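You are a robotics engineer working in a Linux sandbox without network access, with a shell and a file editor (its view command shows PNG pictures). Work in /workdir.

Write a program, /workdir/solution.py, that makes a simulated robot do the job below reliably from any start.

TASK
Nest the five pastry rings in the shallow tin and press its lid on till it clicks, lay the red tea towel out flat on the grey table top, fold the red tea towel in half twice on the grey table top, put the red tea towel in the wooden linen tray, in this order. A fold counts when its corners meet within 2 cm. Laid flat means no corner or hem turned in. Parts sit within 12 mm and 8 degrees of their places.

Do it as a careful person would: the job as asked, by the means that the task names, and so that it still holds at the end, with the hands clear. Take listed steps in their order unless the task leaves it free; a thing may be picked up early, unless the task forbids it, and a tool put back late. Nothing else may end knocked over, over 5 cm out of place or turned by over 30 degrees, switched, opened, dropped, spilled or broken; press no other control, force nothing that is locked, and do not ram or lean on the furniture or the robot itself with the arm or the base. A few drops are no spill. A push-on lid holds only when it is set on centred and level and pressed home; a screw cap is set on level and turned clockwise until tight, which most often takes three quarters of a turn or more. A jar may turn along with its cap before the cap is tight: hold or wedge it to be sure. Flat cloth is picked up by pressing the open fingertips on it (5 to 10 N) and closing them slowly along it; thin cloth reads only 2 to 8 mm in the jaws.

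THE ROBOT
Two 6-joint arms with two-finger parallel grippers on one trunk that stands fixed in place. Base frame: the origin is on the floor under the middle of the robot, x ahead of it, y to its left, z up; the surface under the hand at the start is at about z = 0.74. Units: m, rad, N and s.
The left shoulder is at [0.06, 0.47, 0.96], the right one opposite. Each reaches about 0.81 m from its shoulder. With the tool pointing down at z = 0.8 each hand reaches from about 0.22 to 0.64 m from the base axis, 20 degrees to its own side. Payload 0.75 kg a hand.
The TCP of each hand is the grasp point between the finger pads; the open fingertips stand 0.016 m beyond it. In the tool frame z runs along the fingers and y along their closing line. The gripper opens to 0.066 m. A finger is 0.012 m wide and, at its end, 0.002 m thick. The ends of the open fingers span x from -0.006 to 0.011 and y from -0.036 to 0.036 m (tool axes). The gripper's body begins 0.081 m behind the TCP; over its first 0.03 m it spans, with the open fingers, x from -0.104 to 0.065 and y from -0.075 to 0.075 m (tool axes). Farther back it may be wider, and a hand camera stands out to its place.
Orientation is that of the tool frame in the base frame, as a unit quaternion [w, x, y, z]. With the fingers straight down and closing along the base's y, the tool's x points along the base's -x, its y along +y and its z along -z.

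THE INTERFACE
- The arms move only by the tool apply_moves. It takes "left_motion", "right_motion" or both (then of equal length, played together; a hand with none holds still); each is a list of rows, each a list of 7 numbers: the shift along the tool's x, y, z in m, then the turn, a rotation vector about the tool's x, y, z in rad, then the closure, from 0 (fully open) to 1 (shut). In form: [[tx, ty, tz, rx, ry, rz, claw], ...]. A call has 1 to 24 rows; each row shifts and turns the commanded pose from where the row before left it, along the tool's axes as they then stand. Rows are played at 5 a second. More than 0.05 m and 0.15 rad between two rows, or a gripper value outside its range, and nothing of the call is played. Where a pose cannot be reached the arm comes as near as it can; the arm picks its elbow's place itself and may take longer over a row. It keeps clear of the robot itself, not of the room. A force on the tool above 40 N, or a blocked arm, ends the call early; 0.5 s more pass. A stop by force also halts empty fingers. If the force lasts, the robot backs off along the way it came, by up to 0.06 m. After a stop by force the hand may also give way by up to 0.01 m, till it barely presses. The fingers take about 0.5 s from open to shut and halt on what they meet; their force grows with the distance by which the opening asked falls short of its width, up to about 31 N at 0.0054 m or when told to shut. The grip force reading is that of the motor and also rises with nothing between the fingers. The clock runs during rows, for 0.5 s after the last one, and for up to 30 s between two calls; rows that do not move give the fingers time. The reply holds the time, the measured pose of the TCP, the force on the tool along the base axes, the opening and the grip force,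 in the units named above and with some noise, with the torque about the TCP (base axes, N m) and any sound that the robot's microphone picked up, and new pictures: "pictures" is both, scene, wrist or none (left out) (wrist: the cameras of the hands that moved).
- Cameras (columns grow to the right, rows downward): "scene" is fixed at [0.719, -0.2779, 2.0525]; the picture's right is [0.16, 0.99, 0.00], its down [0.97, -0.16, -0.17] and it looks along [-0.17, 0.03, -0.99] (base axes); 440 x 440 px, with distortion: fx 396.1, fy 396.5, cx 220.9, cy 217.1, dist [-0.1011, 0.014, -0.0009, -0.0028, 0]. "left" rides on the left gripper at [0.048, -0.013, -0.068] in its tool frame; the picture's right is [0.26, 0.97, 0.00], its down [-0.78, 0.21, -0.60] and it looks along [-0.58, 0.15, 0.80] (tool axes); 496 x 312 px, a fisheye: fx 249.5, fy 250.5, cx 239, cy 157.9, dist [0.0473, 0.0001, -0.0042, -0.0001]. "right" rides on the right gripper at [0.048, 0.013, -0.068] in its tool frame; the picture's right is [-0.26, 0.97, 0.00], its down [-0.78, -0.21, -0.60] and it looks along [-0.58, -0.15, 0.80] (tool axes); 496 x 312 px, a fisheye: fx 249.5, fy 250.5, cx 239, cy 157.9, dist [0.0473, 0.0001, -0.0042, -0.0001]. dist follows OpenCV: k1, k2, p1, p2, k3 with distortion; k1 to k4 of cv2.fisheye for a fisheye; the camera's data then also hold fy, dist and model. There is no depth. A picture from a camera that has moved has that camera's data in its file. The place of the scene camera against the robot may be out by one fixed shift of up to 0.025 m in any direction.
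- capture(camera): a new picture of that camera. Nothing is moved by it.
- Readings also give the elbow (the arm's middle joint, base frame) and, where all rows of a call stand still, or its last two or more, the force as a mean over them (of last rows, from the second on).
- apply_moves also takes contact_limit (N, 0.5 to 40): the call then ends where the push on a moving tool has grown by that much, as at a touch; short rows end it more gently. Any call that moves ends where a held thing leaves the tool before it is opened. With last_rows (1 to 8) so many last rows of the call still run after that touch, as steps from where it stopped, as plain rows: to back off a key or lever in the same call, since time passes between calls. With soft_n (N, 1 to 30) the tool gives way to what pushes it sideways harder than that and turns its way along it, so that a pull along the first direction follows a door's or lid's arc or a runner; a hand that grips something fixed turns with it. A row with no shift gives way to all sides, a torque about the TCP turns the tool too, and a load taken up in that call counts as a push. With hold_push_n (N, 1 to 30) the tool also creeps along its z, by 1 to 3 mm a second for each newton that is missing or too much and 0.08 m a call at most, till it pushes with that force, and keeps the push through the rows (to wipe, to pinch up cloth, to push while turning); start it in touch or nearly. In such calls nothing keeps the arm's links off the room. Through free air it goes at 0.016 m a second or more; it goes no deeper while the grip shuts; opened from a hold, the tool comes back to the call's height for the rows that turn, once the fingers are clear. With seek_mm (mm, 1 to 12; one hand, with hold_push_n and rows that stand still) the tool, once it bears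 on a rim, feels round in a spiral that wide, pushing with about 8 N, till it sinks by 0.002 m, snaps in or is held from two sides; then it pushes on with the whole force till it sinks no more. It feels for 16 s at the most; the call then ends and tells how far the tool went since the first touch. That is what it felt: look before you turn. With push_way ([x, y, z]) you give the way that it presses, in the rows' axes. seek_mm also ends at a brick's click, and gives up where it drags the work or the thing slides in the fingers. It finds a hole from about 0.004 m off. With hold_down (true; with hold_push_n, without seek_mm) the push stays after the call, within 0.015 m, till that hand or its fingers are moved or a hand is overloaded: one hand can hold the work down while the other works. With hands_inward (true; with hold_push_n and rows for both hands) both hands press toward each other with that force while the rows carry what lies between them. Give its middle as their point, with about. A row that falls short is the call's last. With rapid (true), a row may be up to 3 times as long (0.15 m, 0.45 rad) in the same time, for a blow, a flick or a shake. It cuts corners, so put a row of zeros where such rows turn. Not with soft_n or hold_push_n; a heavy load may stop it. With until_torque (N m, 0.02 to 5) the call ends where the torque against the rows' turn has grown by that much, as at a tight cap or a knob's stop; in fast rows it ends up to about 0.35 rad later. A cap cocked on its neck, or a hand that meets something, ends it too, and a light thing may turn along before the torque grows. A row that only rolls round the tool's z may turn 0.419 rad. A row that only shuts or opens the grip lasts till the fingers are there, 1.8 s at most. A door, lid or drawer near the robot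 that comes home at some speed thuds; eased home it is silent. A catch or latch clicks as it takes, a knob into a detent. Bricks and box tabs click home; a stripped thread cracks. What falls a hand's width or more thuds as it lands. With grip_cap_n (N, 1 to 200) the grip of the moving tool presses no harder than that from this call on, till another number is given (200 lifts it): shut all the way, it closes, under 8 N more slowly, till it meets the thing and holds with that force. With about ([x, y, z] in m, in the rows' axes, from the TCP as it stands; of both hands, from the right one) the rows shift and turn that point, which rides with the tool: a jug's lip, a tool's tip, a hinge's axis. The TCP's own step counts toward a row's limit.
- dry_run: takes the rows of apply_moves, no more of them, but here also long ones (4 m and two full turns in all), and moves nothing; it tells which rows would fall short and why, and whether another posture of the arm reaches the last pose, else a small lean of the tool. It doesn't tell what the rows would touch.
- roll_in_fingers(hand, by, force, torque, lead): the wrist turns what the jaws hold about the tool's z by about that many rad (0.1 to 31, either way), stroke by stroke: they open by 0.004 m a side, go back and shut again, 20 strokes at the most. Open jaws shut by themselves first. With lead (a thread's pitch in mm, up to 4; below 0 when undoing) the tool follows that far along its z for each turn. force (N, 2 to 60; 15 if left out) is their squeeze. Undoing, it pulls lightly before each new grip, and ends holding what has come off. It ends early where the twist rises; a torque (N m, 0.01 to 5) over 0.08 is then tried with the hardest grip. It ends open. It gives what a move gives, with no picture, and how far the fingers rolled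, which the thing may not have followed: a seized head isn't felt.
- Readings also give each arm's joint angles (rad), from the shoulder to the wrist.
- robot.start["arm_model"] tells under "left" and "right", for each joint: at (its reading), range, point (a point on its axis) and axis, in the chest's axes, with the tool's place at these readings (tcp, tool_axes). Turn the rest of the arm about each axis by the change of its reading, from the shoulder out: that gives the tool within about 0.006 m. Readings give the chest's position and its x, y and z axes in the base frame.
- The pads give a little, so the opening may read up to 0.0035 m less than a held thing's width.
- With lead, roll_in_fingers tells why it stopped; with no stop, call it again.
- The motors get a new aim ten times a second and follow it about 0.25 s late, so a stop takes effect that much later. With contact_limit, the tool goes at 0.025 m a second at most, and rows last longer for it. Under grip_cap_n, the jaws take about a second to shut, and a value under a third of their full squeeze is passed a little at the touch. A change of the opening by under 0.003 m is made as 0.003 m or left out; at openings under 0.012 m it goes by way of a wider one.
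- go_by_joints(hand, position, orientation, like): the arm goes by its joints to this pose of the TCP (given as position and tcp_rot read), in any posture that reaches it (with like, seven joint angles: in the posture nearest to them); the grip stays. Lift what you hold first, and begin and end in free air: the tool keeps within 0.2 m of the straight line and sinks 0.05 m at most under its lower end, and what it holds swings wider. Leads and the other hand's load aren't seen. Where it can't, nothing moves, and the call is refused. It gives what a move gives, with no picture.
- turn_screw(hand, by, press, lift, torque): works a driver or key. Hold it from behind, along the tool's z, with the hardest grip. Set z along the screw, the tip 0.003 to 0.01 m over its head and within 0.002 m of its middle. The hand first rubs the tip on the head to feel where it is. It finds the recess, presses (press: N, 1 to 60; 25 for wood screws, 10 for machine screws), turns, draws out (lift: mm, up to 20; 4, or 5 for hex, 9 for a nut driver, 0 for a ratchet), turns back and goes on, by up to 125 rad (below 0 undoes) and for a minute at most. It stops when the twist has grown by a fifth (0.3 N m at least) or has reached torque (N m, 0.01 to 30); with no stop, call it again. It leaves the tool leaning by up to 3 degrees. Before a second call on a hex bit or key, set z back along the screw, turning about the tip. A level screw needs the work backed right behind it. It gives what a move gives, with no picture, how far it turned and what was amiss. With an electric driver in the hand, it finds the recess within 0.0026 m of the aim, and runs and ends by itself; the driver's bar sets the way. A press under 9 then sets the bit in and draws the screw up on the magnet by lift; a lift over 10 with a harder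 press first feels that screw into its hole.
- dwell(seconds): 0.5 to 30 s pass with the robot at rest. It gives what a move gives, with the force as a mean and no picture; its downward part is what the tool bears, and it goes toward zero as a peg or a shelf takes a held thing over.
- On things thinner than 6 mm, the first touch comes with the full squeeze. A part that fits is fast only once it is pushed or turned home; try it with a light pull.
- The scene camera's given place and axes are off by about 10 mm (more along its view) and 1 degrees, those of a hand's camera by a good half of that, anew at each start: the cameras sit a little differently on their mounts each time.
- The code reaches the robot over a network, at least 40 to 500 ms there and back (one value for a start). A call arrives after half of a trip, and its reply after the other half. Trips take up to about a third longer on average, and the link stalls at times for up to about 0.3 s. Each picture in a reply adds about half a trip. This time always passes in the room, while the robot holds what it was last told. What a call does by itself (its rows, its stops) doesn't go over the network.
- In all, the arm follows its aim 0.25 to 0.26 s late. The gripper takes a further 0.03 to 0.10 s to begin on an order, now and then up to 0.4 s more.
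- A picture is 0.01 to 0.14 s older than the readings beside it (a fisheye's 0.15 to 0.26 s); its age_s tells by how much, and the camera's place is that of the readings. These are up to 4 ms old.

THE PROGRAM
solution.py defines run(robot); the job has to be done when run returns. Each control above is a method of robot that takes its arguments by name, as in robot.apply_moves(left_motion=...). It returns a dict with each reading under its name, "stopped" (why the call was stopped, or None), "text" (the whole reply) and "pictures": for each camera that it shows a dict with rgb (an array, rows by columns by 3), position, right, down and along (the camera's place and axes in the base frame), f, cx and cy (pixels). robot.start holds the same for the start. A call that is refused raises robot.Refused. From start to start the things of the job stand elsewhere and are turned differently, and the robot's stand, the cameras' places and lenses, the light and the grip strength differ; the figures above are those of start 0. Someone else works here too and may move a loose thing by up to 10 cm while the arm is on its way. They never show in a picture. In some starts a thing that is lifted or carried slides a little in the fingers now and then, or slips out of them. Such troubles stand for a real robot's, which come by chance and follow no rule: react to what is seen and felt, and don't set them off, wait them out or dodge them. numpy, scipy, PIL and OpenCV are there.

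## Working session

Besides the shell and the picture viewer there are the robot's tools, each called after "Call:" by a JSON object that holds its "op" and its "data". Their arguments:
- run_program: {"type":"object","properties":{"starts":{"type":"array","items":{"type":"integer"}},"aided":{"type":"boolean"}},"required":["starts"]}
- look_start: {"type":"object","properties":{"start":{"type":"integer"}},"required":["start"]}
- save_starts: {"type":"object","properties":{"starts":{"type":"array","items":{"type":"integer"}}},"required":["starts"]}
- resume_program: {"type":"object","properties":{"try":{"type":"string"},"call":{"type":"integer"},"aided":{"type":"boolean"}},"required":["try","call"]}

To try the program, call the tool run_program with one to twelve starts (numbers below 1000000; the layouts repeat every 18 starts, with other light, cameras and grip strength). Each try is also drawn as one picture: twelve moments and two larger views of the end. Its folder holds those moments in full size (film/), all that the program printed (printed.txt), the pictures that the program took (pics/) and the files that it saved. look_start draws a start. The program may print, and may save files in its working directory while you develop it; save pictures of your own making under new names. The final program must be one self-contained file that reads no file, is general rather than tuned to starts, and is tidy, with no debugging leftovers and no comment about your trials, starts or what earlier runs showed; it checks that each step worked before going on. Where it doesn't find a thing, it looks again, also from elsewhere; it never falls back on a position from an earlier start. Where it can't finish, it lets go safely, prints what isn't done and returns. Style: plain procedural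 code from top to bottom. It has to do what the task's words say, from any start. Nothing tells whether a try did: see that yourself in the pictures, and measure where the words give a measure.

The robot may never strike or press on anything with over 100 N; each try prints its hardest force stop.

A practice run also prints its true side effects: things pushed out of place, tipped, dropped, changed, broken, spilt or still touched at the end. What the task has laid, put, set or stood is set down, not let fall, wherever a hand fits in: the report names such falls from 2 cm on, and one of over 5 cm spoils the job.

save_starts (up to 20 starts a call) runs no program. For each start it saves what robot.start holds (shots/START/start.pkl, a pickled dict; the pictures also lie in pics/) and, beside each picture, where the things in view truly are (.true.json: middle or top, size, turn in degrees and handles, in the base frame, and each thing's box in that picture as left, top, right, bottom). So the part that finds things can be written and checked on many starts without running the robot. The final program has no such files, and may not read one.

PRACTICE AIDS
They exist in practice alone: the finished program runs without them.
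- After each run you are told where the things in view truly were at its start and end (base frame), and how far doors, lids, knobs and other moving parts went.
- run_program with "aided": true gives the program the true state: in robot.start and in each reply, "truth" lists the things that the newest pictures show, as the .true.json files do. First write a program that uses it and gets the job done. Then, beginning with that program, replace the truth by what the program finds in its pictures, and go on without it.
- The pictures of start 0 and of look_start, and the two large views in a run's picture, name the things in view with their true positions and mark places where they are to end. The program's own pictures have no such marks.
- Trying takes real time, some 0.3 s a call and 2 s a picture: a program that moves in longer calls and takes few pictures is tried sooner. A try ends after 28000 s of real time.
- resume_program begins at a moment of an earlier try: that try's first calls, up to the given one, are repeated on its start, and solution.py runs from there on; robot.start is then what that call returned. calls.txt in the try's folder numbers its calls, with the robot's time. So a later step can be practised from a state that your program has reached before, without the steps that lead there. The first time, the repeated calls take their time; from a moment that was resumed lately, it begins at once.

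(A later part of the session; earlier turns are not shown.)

```bash
cd /workdir && ls && cat build.sh && wc -l src/*.py exp/*.py
```

```text
__pycache__
ba.py
build.sh
cal
cam.py
exp
last.sh
lib.py
mont.py
o1
o2
pics
pics.py
runs
rv.py
sc.py
shots
show.py
solution.py
src
start0
t1.py
t10.py
t11.py
t2.py
t20.py
t21.py
t22.py
t23.py
t24.py
t25.py
t26.py
t3.py
t30.py
t31.py
t32.py
t33.py
t34.py
t35.py
t36.py
t4.py
t40.py
t41.py
t42.py
t43.py
t44.py
t45.py
t46.py
t47.py
t5.py
t6.py
t7.py
t8.py
t9.py
tab.py
up.py
v
variant
viz.py
#!/bin/bash
# build.sh [exp main]  -> solution.py
cd /workdir
if [ -n "$1" ]; then cat $(ls src/[0-8]*.py) exp/dev.py "$@" > solution.py; else cat src/*.py > solution.py; fi
cat $(ls src/[0-8]*.py) exp/dev.py > lib.py
python3 -m py_compile solution.py
   162 src/10_base.py
   180 src/20_motion.py
   113 src/30_camera.py
   141 src/40_calib.py
   210 src/50_round.py
   278 src/60_nest.py
    58 exp/base0.py
   106 exp/base1.py
    71 exp/cloth0.py
   163 exp/cloth1.py
    49 exp/cloth2.py
    78 exp/cloth3.py
    22 exp/cloth4.py
    22 exp/cloth5.py
    18 exp/cloth6.py
    55 exp/cloth7.py
    69 exp/dev.py
    27 exp/e1.py
    16 exp/e10.py
    24 exp/e11.py
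    32 exp/e12.py
    41 exp/e13.py
    36 exp/e14.py
    35 exp/e15.py
    29 exp/e16.py
    23 exp/e17.py
    36 exp/e18.py
    39 exp/e19.py
    37 exp/e2.py
    11 exp/e20.py
    29 exp/e21.py
    26 exp/e22.py
    48 exp/e23.py
    28 exp/e24.py
    27 exp/e25.py
    41 exp/e26.py
    55 exp/e27.py
    41 exp/e28.py
    39 exp/e29.py
    26 exp/e3.py
    22 exp/e30.py
    21 exp/e31.py
    39 exp/e32.py
    38 exp/e33.py
    23 exp/e34.py
    24 exp/e35.py
    42 exp/e36.py
    31 exp/e4.py
    29 exp/e40.py
    39 exp/e41.py
    13 exp/e42.py
    31 exp/e5.py
    34 exp/e6.py
    13 exp/e7.py
     5 exp/e8.py
    27 exp/e9.py
    24 exp/view.py
  2996 total
```

```bash
cd /workdir && cat src/10_base.py src/20_motion.py
```

```text
"""Nest the pastry rings in the tin, press its lid on, then spread, fold and put away the tea towel."""
import cv2
import numpy as np
from scipy import ndimage, sparse
from scipy.linalg import block_diag
from scipy.optimize import least_squares
from scipy.sparse.csgraph import connected_components
from scipy.spatial.transform import Rotation

HANDS = ('left', 'right')
SIDE = {'left': 1.0, 'right': -1.0}
UP = np.array([0.0, 0.0, 1.0])
JAW = 0.066                 # widest opening
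TIP = 0.016                 # fingertips beyond the TCP
FINGER = [(0.016, -0.002, 0.009, 0.002), (-0.010, -0.008, 0.012, 0.011), (-0.035, -0.014, 0.016, 0.025),
          (-0.055, -0.020, 0.020, 0.050), (-0.068, -0.030, 0.005, 0.050)]   # sections: z, least x, most x, thickness
GRIPPER = np.array([[x, side * y, -0.081] for x, y in ((0.072, 0.04), (0.02, 0.078), (-0.045, 0.05)) for side in (-1, 1)])
TRUNK = np.array([0.162, 0.91])     # front and top of the platform that the arms stand on
UPPER_ARM = np.array([0.05955, 0.0, 0.3])
FOREARM = 0.3
WRIST = 0.1998
JOINT_LOW = np.array([-2.9, -1.7, 0.25, -2.9, 0.25, -2.9])
JOINT_HIGH = np.array([2.9, 1.195, 3.0, 2.9, 2.15, 2.9])
MID_POSTURE = np.array([0.7, 0.4, 1.4, 0.0, 1.4, 0.7])

S = {}                      # what is known about the robot and the table right now


class Trouble(Exception):
    """A step could not be done."""


# ---------------------------------------------------------------- geometry

def unit(v):
    v = np.asarray(v, float)
    return v / np.maximum(np.linalg.norm(v, axis=-1, keepdims=True), 1e-12)


def norm(v):
    return np.linalg.norm(v, axis=-1)


def rot(v):
    return cv2.Rodrigues(np.asarray(v, float))[0]


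def rotvec(R):
    return Rotation.from_matrix(R).as_rotvec()


def rot_z(a):
    c, s = np.cos(a), np.sin(a)
    return np.array([[c, -s, 0], [s, c, 0], [0, 0, 1.0]])


def rot_y(a):
    c, s = np.cos(a), np.sin(a)
    return np.array([[c, 0, s], [0, 1.0, 0], [-s, 0, c]])


def swing(a, b):
    """The smallest turn that takes direction a to direction b."""
    axis = np.cross(a, b)
    return rot(unit(axis) * np.arctan2(norm(axis), np.dot(a, b)))


def degrees_between(a, b):
    return np.degrees(np.arccos(np.clip(unit(a) @ unit(b), -1, 1)))


def heading(v):
    return np.degrees(np.arctan2(v[1], v[0]))


def level(degrees):
    """The level direction with this heading."""
    return np.array([np.cos(np.radians(degrees)), np.sin(np.radians(degrees)), 0.0])


def at_height(p, z):
    return np.array([p[0], p[1], z])


def hand_axes(yaw=0.0, tilt=0.0, roll=0.0):
    """Fingers down and camera facing heading yaw; tilt swings the fingertips forward (degrees)."""
    return rot_z(np.radians(yaw)) @ rot_y(-np.radians(tilt)) @ rot([np.radians(roll), 0, 0]) @ np.diag([-1.0, 1.0, -1.0])


# ---------------------------------------------------------------- arm model

def shoulder(h):
    return np.array([0.06, 0.47 * SIDE[h], 0.96])


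def forward(h, q):
    """Tool pose of the ideal arm at joint angles q."""
    s = -SIDE[h]
    upper = rot_z(s * q[0]) @ rot_y(q[1])
    fore = upper @ rot_y(q[2])
    R = fore @ rot_z(s * q[3]) @ rot_y(q[4]) @ rot_z(s * q[5])
    return shoulder(h) + upper @ UPPER_ARM + FOREARM * fore[:, 2] + WRIST * R[:, 2], R


def inverse(h, p, R):
    """Joint angles of the ideal arm, elbow up; the arm is stretched toward a pose that is too far."""
    s = -SIDE[h]
    w = p - WRIST * R[:, 2] - shoulder(h)
    turn = np.arctan2(w[1], w[0])
    length, crook = norm(UPPER_ARM), np.arctan2(UPPER_ARM[0], UPPER_ARM[2])
    bend = np.arccos(np.clip((w @ w - length ** 2 - FOREARM ** 2) / (2 * length * FOREARM), -1, 1))
    lean = np.arctan2(np.hypot(w[0], w[1]), w[2]) - np.arctan2(FOREARM * np.sin(bend), length + FOREARM * np.cos(bend))
    M = (rot_z(turn) @ rot_y(lean + bend)).T @ R
    return np.array([s * turn, lean - crook, bend + crook, s * np.arctan2(M[1, 2], M[0, 2]),
                     np.arccos(np.clip(M[2, 2], -1, 1)), s * np.arctan2(M[2, 1], -M[2, 0])])


def true_tool(h, q, errors):
    """Tool pose at read joint angles q. errors: joint zeros, camera mount, arm base, joint gains (6 each)."""
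    p, R = forward(h, q + errors[:6] + errors[18:24] * (q - MID_POSTURE))
    B = rot(errors[15:18])
    return shoulder(h) + errors[12:15] + B @ (p - shoulder(h)), B @ R


def true_camera(h, q, errors):
    p, R = true_tool(h, q, errors)
    place, axes = S['mount'][h]
    return p + R @ (place + errors[6:9]), R @ rot(errors[9:12]) @ axes


def joints_for(h, p, R):
    """The joint readings at which the tool truly has this pose."""
    e = S['errors'][h]
    B = rot(e[15:18])
    q = inverse(h, shoulder(h) + B.T @ (p - shoulder(h) - e[12:15]), B.T @ R)
    return (q - e[:6] + e[18:24] * MID_POSTURE) / (1 + e[18:24])


def slack(h, p, R):
    """How far the joints stay from their ends (rad) and the gripper from the trunk (0.1 m); below 0 is out of reach."""
    q = joints_for(h, p, R)
    p, R = forward(h, q)
    body = p + GRIPPER @ R.T
    return min(np.min(q - JOINT_LOW), np.min(JOINT_HIGH - q), 10 * np.min(np.max(body[:, ::2] - TRUNK, axis=1)))


def read_pose(h):
    w, x, y, z = S['reading'][h + '_tcp_rot']
    return np.array(S['reading'][h + '_position'], float), Rotation.from_quat([x, y, z, w]).as_matrix()


def read_joints(h):
    return inverse(h, *read_pose(h))


def tool(h):
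    """Where the tool truly is."""
    return true_tool(h, read_joints(h), S['errors'][h])


def gap(h):
    return S['reading'][h + '_finger_gap']


# ---------------------------------------------------------------- moving

def call(control, **arguments):
    reply = getattr(S['robot'], control)(**arguments)
    S['reading'] = {**S['reading'], **reply}
    return reply


def play(paths, claws=None, pictures=None, **options):
    """Send the hands through lists of commanded poses, one pose a row. Returns the last reply."""
    count = len(next(iter(paths.values())))
    for first in range(0, count, 24):
        motions = {}
        for h, poses in paths.items():
            rows = []
            for k in range(first, min(first + 24, count)):
                (p0, R0), (p, R) = S['command'][h], poses[k]
                if claws and h in claws:
                    S['claw'][h] = float(np.clip(claws[h][k], 0, 1))
                rows.append([float(v) for v in (*(R0.T @ (p - p0)), *rotvec(R0.T @ R), S['claw'][h])])
                S['command'][h] = (p, R)
            motions[h + '_motion'] = rows
        if pictures and first + 24 >= count:
            options['pictures'] = pictures
        reply = call('apply_moves', **motions, **options)
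        if reply['stopped'] or 'out of reach' in reply['text']:
            print('a move fell short:', reply['stopped'] or [reply[k] for k in reply if 'out of reach' in k])
            for h in paths:
                S['command'][h] = read_pose(h)
                S['adrift'].add(h)
            break
    return reply


def between(a, b, t):
    return a[0] + t * (b[0] - a[0]), a[1] @ rot(t * rotvec(a[1].T @ b[1]))


def eased(routes, speed, spin=0.6):
    """Rows along routes of commanded poses, with a soft start and end so that the arm does not overshoot."""
    cost = np.max([[max(norm(b[0] - a[0]) / speed, norm(rotvec(a[1].T @ b[1])) / spin, 1e-6)
                    for a, b in zip(route, route[1:])] for route in routes.values()], axis=0)
    marks = np.r_[0, np.cumsum(cost)] / 0.2
    for count in range(1, 400):
        k = np.arange(count)
        pace = np.minimum(1.0, np.minimum((k + 1) / 2.5, ((count - k) / 4.0) ** 1.5))
        if pace.sum() >= marks[-1]:
            break
    places = np.interp(np.cumsum(pace) / pace.sum() * marks[-1], marks, np.arange(len(marks)))
    index = np.minimum(places.astype(int), len(cost) - 1)
    return {h: [between(route[i], route[i + 1], t - i) for i, t in zip(index, places)] for h, route in routes.items()}


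def friction_lead(h, q, ways):
    """How far the command must lie beyond q for the joints to get there, moving these ways (-1 to 1)."""
    load = 1.0 + 2.6 * np.sin(q[1]) + 1.0 * np.sin(q[1] + q[2])
    rising = np.array([-0.006, -0.008 * load, -0.008, -0.006, -0.007, -0.006])
    sinking = np.array([0.006, 0.007, 0.012, 0.006, 0.007, 0.006])
    share = (np.clip(ways, -1, 1) + 1) / 2
    learned = S['lead'][h]
    return (1 - share) * (rising + learned[0]) + share * (sinking + learned[1])


def travel(ways, speed=0.22, claws=None, rest=0, **options):
    """Take the hands through lists of true poses (of equal length)."""
    routes, ends = {}, {}
    for h, poses in ways.items():
        before, last = read_joints(h), tool(h)
        routes[h] = [S['command'][h]]
        for pose in poses:
            q = joints_for(h, *pose)
            share = min(1.0, 0.03 / max(norm(pose[0] - last[0]), 0.2 * norm(rotvec(last[1].T @ pose[1])), 1e-6))
            near = before if share == 1.0 else joints_for(h, *between(pose, last, share))
            way = np.clip((q - near) / 0.0012, -1, 1)
            routes[h].append(forward(h, q + friction_lead(h, q, way)))
            before, last = q, pose
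        ends[h] = (q, way)
    paths = {h: path + path[-1:] * rest for h, path in eased(routes, speed).items()}
    count = len(next(iter(paths.values())))
    reply = play(paths, {h: [c] * count for h, c in (claws or {}).items()}, **options)
    S['last aim'] = ends
    return reply


def move(h, p, R, claw=None, **options):
    return travel({h: [(np.asarray(p, float), R)]}, claws=None if claw is None else {h: claw}, **options)


def settle(h, p, R, within=0.0008, tries=3, **options):
    """Move through free air, then take up what the joints' friction has left over."""
    for _ in range(tries):
        reply = move(h, p, R, **{'speed': 0.1, **options})
        q, way = S['last aim'][h]
        miss = np.clip(q - read_joints(h), -0.012, 0.012) * (np.abs(way) > 0.9)
        S['lead'][h] += np.array([np.where(way < 0, 0.7, 0.3), np.where(way > 0, 0.7, 0.3)]) * miss
        S['lead'][h] = np.clip(S['lead'][h], -0.025, 0.025)
        if norm(tool(h)[0] - p) < within:
            break
    return reply


def resync(h):
    """Bring the robot's aim and ours together again after a move that fell short."""
    p, R = read_pose(h)
    x, y, z, w = Rotation.from_matrix(R).as_quat()
    try:
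        call('go_by_joints', hand=h, position=p.tolist(), orientation=[w, x, y, z])
    except S['robot'].Refused:
        pass
    S['command'][h] = (p, R)
    S['adrift'].discard(h)


def raised(pose, height):
    return at_height(pose[0], max(pose[0][2], height)), pose[1]


def route(h, start, goal):
    """Poses from start to goal, straight in the joints so that none passes its end, and without a dip."""
    a, b = joints_for(h, *start), joints_for(h, *goal)
    steps = np.linspace(0, 1, int(np.abs(b - a).max() / 0.15) + 2)[1:]
    low = min(start[0][2], goal[0][2])
    return [raised(true_tool(h, a + t * (b - a), S['errors'][h]), low) for t in steps]


def fly(h, goal, height, claw=None, **options):
    """Go up to a safe height, across, and down to the goal."""
    if h in S['adrift']:
        resync(h)
    start, end = raised(tool(h), height), raised(goal, height)
    poses = [start] * int(start[0][2] > tool(h)[0][2] + 0.003) + route(h, start, end) + [goal] * int(goal[0][2] < height)
    return travel({h: poses}, claws=None if claw is None else {h: claw}, **options)


def handiest(h, choices):
    """Of choices (cost, tool axes, places to be reached with them), the axes that suit the arm best."""
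    best = (np.inf, None)
    for cost, R, places in sorted(choices, key=lambda choice: choice[0]):
        if cost >= best[0]:
            break
        room = min(slack(h, p, R) for p in places)
        cost += 15 * max(0.0, 0.14 - room) + 50 * max(0.0, 0.04 - room)
        if cost < best[0] and room > 0:
            best = (cost, R)
    if best[1] is None:
        raise Trouble('a place is out of reach')
    return best[1]


def press_down(h, p, R, force):
    """Lower the aim below this pose until the tool bears so many newtons more than in free air."""
    give = 0.0002 + 0.003 * norm((p - shoulder(h))[:2]) ** 2
    aim = p + 0.002 * UP
    for _ in range(10):
        move(h, aim, R, speed=0.07)
        missing = force + 3.5 - S['reading'][h + '_contact_force'][2]
        if missing < 1.5 or h in S['adrift']:
            break
        aim = aim - UP * min(missing * give, 0.008)
    return aim


def claw_for(width):
    return 1 - min(width, JAW) / JAW


def jaws(widths, rows=3, **options):
    """Open or shut the fingers gradually while the hands stay."""
    claws = {h: list(np.linspace(S['claw'][h], claw_for(w), rows + 1)[1:]) + [claw_for(w)] for h, w in widths.items()}
    return play({h: [S['command'][h]] * (rows + 1) for h in widths}, claws, **options)


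def begin(robot):
    S.update(robot=robot, reading=dict(robot.start), adrift=set())
    S['command'] = {h: read_pose(h) for h in HANDS}
    S['claw'] = {h: claw_for(gap(h)) for h in HANDS}
    S['errors'] = {h: np.zeros(24) for h in HANDS}
    S['lead'] = {h: np.zeros((2, 6)) for h in HANDS}
```

```bash
cd /workdir && cat src/30_camera.py src/40_calib.py
```

```text
# ---------------------------------------------------------------- hand cameras

def camera_axes(picture):
    return Rotation.from_matrix(np.array([picture['right'], picture['down'], picture['along']], float).T).as_matrix()


def bearings(view, uv):
    """Directions, in the camera's axes, of pixels of a fisheye picture."""
    k = view['dist']
    x, y = (uv[..., 0] - view['cx']) / view['f'], (uv[..., 1] - view['cy']) / view['fy']
    r = np.maximum(np.hypot(x, y), 1e-9)
    angle = r
    for _ in range(5):
        a = angle * angle
        angle = r / (1 + a * (k[0] + a * (k[1] + a * (k[2] + a * k[3]))))
    return np.stack([np.sin(angle) * x / r, np.sin(angle) * y / r, np.cos(angle)], -1)


def project(view, points):
    """Pixels of points given in the base frame."""
    k = view['dist']
    c = (points - view['place']) @ view['axes']
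    r = np.maximum(np.hypot(c[..., 0], c[..., 1]), 1e-9)
    angle = np.minimum(np.arctan2(r, c[..., 2]), 1.6)
    a = angle * angle
    scale = angle * (1 + a * (k[0] + a * (k[1] + a * (k[2] + a * k[3])))) / r
    return np.stack([view['f'] * scale * c[..., 0] + view['cx'], view['fy'] * scale * c[..., 1] + view['cy']], -1)


def on_plane(view, uv, z):
    """Where the rays of these pixels meet the level plane at height z."""
    d = bearings(view, np.asarray(uv, float)) @ view['axes'].T
    return view['place'] + d * ((z - view['place'][2]) / np.minimum(d[..., 2], -1e-3))[..., None]


def sample(image, uv, outside=0):
    """Values of an image at pixels, interpolated."""
    flat = np.asarray(uv, np.float32).reshape(-1, 2)
    padded = np.resize(flat, ((len(flat) + 511) // 512, 512, 2))
    values = cv2.remap(image, padded, None, cv2.INTER_LINEAR, borderValue=(outside,) * 3)
    return values.reshape(-1, *image.shape[2:])[:len(flat)].reshape(uv.shape[:-1] + image.shape[2:])


def place_view(view):
    """Put a picture where its camera truly was."""
    h = view['hand']
    place, axes = S['mount'][h]
    R = camera_axes(view) @ axes.T
    view['q'] = inverse(h, view['position'] - R @ place, R)
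    view['place'], view['axes'] = true_camera(h, view['q'], S['errors'][h])
    view['tool'] = true_tool(h, view['q'], S['errors'][h])
    return view


def raw_view(h, reply):
    if h not in reply.get('pictures', {}):
        reply = call('capture', camera=h)
    return dict(reply['pictures'][h], hand=h, read=read_pose(h), gap=gap(h))


def tint(rgb):
    """Red and blue of each pixel against its green, as logarithms."""
    rgb = cv2.GaussianBlur(rgb.astype(np.float32), (0, 0), 0.7) + 6
    return np.log(rgb[..., [0, 2]] / rgb[..., 1:2])


def table_tint(views):
    """The tint of the grey table top: the commonest one near neutral."""
    tints = np.concatenate([tint(v['rgb'])[::4, ::4][v['rgb'][::4, ::4, 1] > 60] for v in views])
    middle = np.array([0.05, -0.05])
    for radius in (0.2, 0.15, 0.1, 0.07, 0.05, 0.05, 0.04, 0.04):
        middle = np.median(tints[norm(tints - middle) < radius], axis=0)
    return middle.astype(np.float32)


def disc(radius):
    return cv2.getStructuringElement(cv2.MORPH_ELLIPSE, (2 * radius + 1,) * 2)


def plane(low, high, z, step):
    """A grid of points on a level plane; rows run along x."""
    x, y = np.meshgrid(np.arange(low[0], high[0], step), np.arange(low[1], high[1], step), indexing='ij')
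    return np.stack([x, y, np.full_like(x, z)], -1)


def finger_points(width, side, sections=FINGER):
    """Points on one finger, in the tool's axes, with the jaws this wide open."""
    return np.array([[x, side * (width / 2 + y), z] for z, back, front, thick in sections
                     for x in np.linspace(back, front, 3) for y in np.linspace(0, thick, 3)])


def cover(view, points, free):
    """Mark the pixels behind a convex body as not free."""
    cv2.fillConvexPoly(free, cv2.convexHull(np.round(project(view, points)).astype(np.int32)), 0)


def develop(view):
    """Add to a placed picture its tints, its shades and the pixels that the fingers leave free."""
    free = np.ones(view['rgb'].shape[:2], np.float32)
    for side in (-1, 1):
        cover(view, view['tool'][0] + finger_points(view['gap'], side) @ view['tool'][1].T, free)
    rows, columns = np.indices(free.shape)
    free[np.hypot(columns - view['cx'], rows - view['cy']) > 1.1 * view['f']] = 0
    view['free'] = cv2.erode(free, disc(2), borderValue=0)
    view['tint'] = tint(view['rgb']) - S['grey'][view['hand']]
    view['shade'] = np.log(cv2.GaussianBlur(view['rgb'].astype(np.float32), (0, 0), 0.8) + 25)
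    return view


def look(h, reply=None):
    return develop(place_view(raw_view(h, reply or {})))


# ---------------------------------------------------------------- finding the arms' errors

SURVEY = {   # x, y, z, yaw, tilt, roll: varied views of the table in front of each arm
    'left': [(0.30, 0.36, 1.08, -15, 20, -30), (0.25, 0.26, 1.06, -60, 30, 10), (0.28, 0.14, 0.97, -65, 30, 30),
             (0.33, 0.13, 0.96, -60, 20, -15), (0.40, 0.12, 0.98, -80, -25, 10), (0.49, 0.12, 1.06, -35, 15, -5),
             (0.45, 0.13, 1.06, 40, -30, -25), (0.30, 0.13, 0.99, 35, -10, -30), (0.28, 0.14, 0.94, -5, 25, 30),
             (0.30, 0.20, 1.02, 0, -20, 0), (0.42, 0.24, 0.99, -10, -25, 0)],
    'right': [(0.26, -0.48, 1.10, 10, 10, 30), (0.27, -0.38, 1.10, 85, 0, -30), (0.47, -0.39, 1.03, 55, 30, -30),
              (0.52, -0.24, 1.06, 55, -5, -20), (0.49, -0.22, 0.95, 85, -35, -30), (0.39, -0.18, 1.01, 65, 5, 25),
              (0.26, -0.22, 0.93, 50, 15, -30), (0.32, -0.20, 1.01, -45, -15, 30), (0.28, -0.37, 0.94, 25, 25, 25),
              (0.34, -0.42, 1.08, 0, -20, 0), (0.38, -0.20, 1.04, 0, -20, 0)]}
ERROR_SPREAD = np.r_[[0.03] * 6, [0.006] * 3, [0.01] * 3, [0.002] * 3, [0.003] * 3, [0.004] * 6]


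def feature_tracks(views):
    """Features seen in three or more pictures: picture, point, bearing and size of each sighting."""
    sift = cv2.SIFT_create(contrastThreshold=0.02)
    found = []
    for view in views:
        grey = cv2.normalize(view['rgb'][:, :, 1], None, 0, 230, cv2.NORM_MINMAX)
        free = cv2.erode(1 - S['fingers'][view['hand']], np.ones((11, 11), np.uint8))
        points, codes = sift.detectAndCompute(grey, free)
        if codes is None:
            points, codes = [], np.zeros((0, 128), np.float32)
        uv = np.array([p.pt for p in points]).reshape(-1, 2) - 0.25
        found.append((bearings(view, uv), np.array([p.size for p in points]),
                      np.sqrt(codes / codes.sum(1, keepdims=True))))
    first = np.cumsum([0] + [len(f[0]) for f in found])
    links = [np.zeros((0, 2), int)]
    for i, (rays_a, _, codes_a) in enumerate(found):
        for j, (rays_b, _, codes_b) in enumerate(found[:i]):
            if min(len(rays_a), len(rays_b)) < 12:
                continue
            distance = np.sqrt(np.maximum(2 - 2 * codes_a @ codes_b.T, 0))
            a, b = np.arange(len(rays_a)), distance.argmin(1)
            best = np.partition(distance, 1, axis=1)
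            across = unit(np.cross(rays_a @ views[i]['axes'].T, views[j]['place'] - views[i]['place']))
            good = ((best[:, 0] < 0.78 * best[:, 1]) & (distance.argmin(0)[b] == a)
                    & (np.abs((across * (rays_b[b] @ views[j]['axes'].T)).sum(1)) < 0.22))
            a, b = a[good], b[good]
            if len(a) < 12:
                continue
            _, fits = cv2.findEssentialMat(rays_a[a, :2] / rays_a[a, 2:], rays_b[b, :2] / rays_b[b, 2:],
                                           np.eye(3), cv2.RANSAC, 0.999, 0.005)
            if fits is not None and fits.sum() >= 12:
                links.append(np.c_[first[i] + a, first[j] + b][fits.ravel() > 0])
    links = np.concatenate(links)
    graph = sparse.coo_matrix((np.ones(len(links)), tuple(links.T)), shape=(first[-1], first[-1]))
    count, point = connected_components(graph, directed=False)
    picture = np.repeat(np.arange(len(views)), np.diff(first))
    pair = point * len(views) + picture
    keep = np.bincount(pair)[pair] == 1
    keep &= np.bincount(point[keep], minlength=count)[point] >= 3
    return (picture[keep], np.unique(point[keep], return_inverse=True)[1],
            np.concatenate([f[0] for f in found])[keep], np.concatenate([f[1] for f in found])[keep])


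def summed(index, values, count):
    total = np.zeros((count,) + values.shape[1:])
    np.add.at(total, index, values)
    return total


def adjust(views, picture, point, ray, size):
    """Bundle adjustment of both arms' errors, a little play in each picture, and the features' places."""
    n, m = len(views), point.max() + 1
    spread = np.r_[ERROR_SPREAD, ERROR_SPREAD, np.tile([0.0006] * 3 + [0.002] * 3, n)]
    x = np.zeros(len(spread))
    slope = np.c_[np.zeros((6 * n, 48)), np.eye(6 * n)]
    X = None
    for scale in (30, 20, 20, 10, 10, 5, 5, 3, 2, 1.5, 1, 1, 0.7, 0.7):
        places, axes = np.zeros((n, 3)), np.zeros((n, 3, 3))
        for i, view in enumerate(views):
            first = 24 * HANDS.index(view['hand'])
            errors, give = x[first:first + 24], x[48 + 6 * i:54 + 6 * i]
            p, R = true_camera(view['hand'], view['q'], errors)
            places[i], axes[i] = p + give[:3], rot(give[3:]) @ R
            for k in range(24 if scale in (30, 5) else 0):
                p1, R1 = true_camera(view['hand'], view['q'], errors + 1e-4 * np.eye(24)[k])
                slope[6 * i:6 * i + 6, first + k] = np.r_[p1 - p, rotvec(R1 @ R.T)] / 1e-4
        seen = np.einsum('nij,nj->ni', axes[picture], ray)
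        if X is None:
            M = np.eye(3) - seen[:, :, None] * seen[:, None]
            X = np.linalg.solve(summed(point, M, m) + 1e-9 * np.eye(3),
                                summed(point, M @ places[picture][:, :, None], m))[:, :, 0]
        reach = X[point] - places[picture]
        u = unit(reach)
        miss = u - seen
        pixels = norm(miss) * views[0]['f']
        weight = (views[0]['f'] / (0.3 + 0.03 * size + 0.3 * scale)) ** 2 / (1 + (pixels / scale) ** 2)
        weight = (weight * (pixels < 4 * scale))[:, None, None]
        by_point = (np.eye(3) - u[:, :, None] * u[:, None]) / norm(reach)[:, None, None]
        by_camera = np.concatenate([-by_point, np.cross(np.eye(3), seen[:, None])], 2)
        point_t, camera_t = weight * by_point, weight * by_camera.transpose(0, 2, 1)
        point_inverse = np.linalg.inv(summed(point, point_t @ by_point, m) + 10 * np.eye(3))
        point_pull = summed(point, point_t @ miss[:, :, None], m).ravel()
        coupling = np.zeros((n, 6, m, 3))
        coupling[picture, :, point] = camera_t @ by_point
        reduced = np.einsum('amj,mjk->amk', coupling.reshape(6 * n, m, 3), point_inverse).reshape(6 * n, -1)
        coupling = coupling.reshape(6 * n, -1)
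        H = block_diag(*summed(picture, camera_t @ by_camera, n)) - reduced @ coupling.T
        g = summed(picture, camera_t @ miss[:, :, None], n).ravel() - reduced @ point_pull
        step = -np.linalg.solve(slope.T @ H @ slope + np.diag(spread ** -2.0), slope.T @ g + x / spread ** 2)
        x += step
        X -= (point_inverse @ (point_pull + coupling.T @ (slope @ step)).reshape(m, 3, 1))[:, :, 0]
    return x, X, pixels


def calibrate(views):
    """Work out from the survey's pictures where the tools and cameras truly are. True if they agree."""
    S['mount'], S['fingers'] = {}, {}
    for h in HANDS:
        own = [v for v in views if v['hand'] == h]
        S['mount'][h] = (np.mean([v['read'][1].T @ (v['position'] - v['read'][0]) for v in own], 0),
                         Rotation.from_matrix([v['read'][1].T @ camera_axes(v) for v in own]).mean().as_matrix())
        brightest = np.percentile([v['rgb'].max(2) for v in own], 85, axis=0)
        S['fingers'][h] = (brightest < 0.4 * np.percentile(brightest, 85)).astype(np.uint8)
    picture, point, ray, size = feature_tracks([place_view(v) for v in views])
    if len(picture) < 300:
        return False
    x, _, pixels = adjust(views, picture, point, ray, size)
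    S['errors'] = {'left': x[:24], 'right': x[24:48]}
    for view in views:
        place_view(view)
    well_tied = np.bincount(picture[pixels < 1.5], minlength=len(views)) > 20
    return all(sum(ok for ok, v in zip(well_tied, views) if v['hand'] == h) >= 6 for h in HANDS)


def survey():
    """Look at the table from many poses with both hands, and calibrate on these pictures."""
    views = []
    for lift in (0.0, 0.03):
        for k in range(len(SURVEY['left'])):
            poses = {h: [(np.array(SURVEY[h][k][:3]) + lift * UP, hand_axes(*SURVEY[h][k][3:]))] for h in HANDS}
            reply = travel(poses, claws={h: 0.0 for h in HANDS}, rest=2, pictures='wrist')
            views += [raw_view(h, reply) for h in HANDS]
        if calibrate(views):
            return views
    raise Trouble('the hand cameras could not be calibrated')
```

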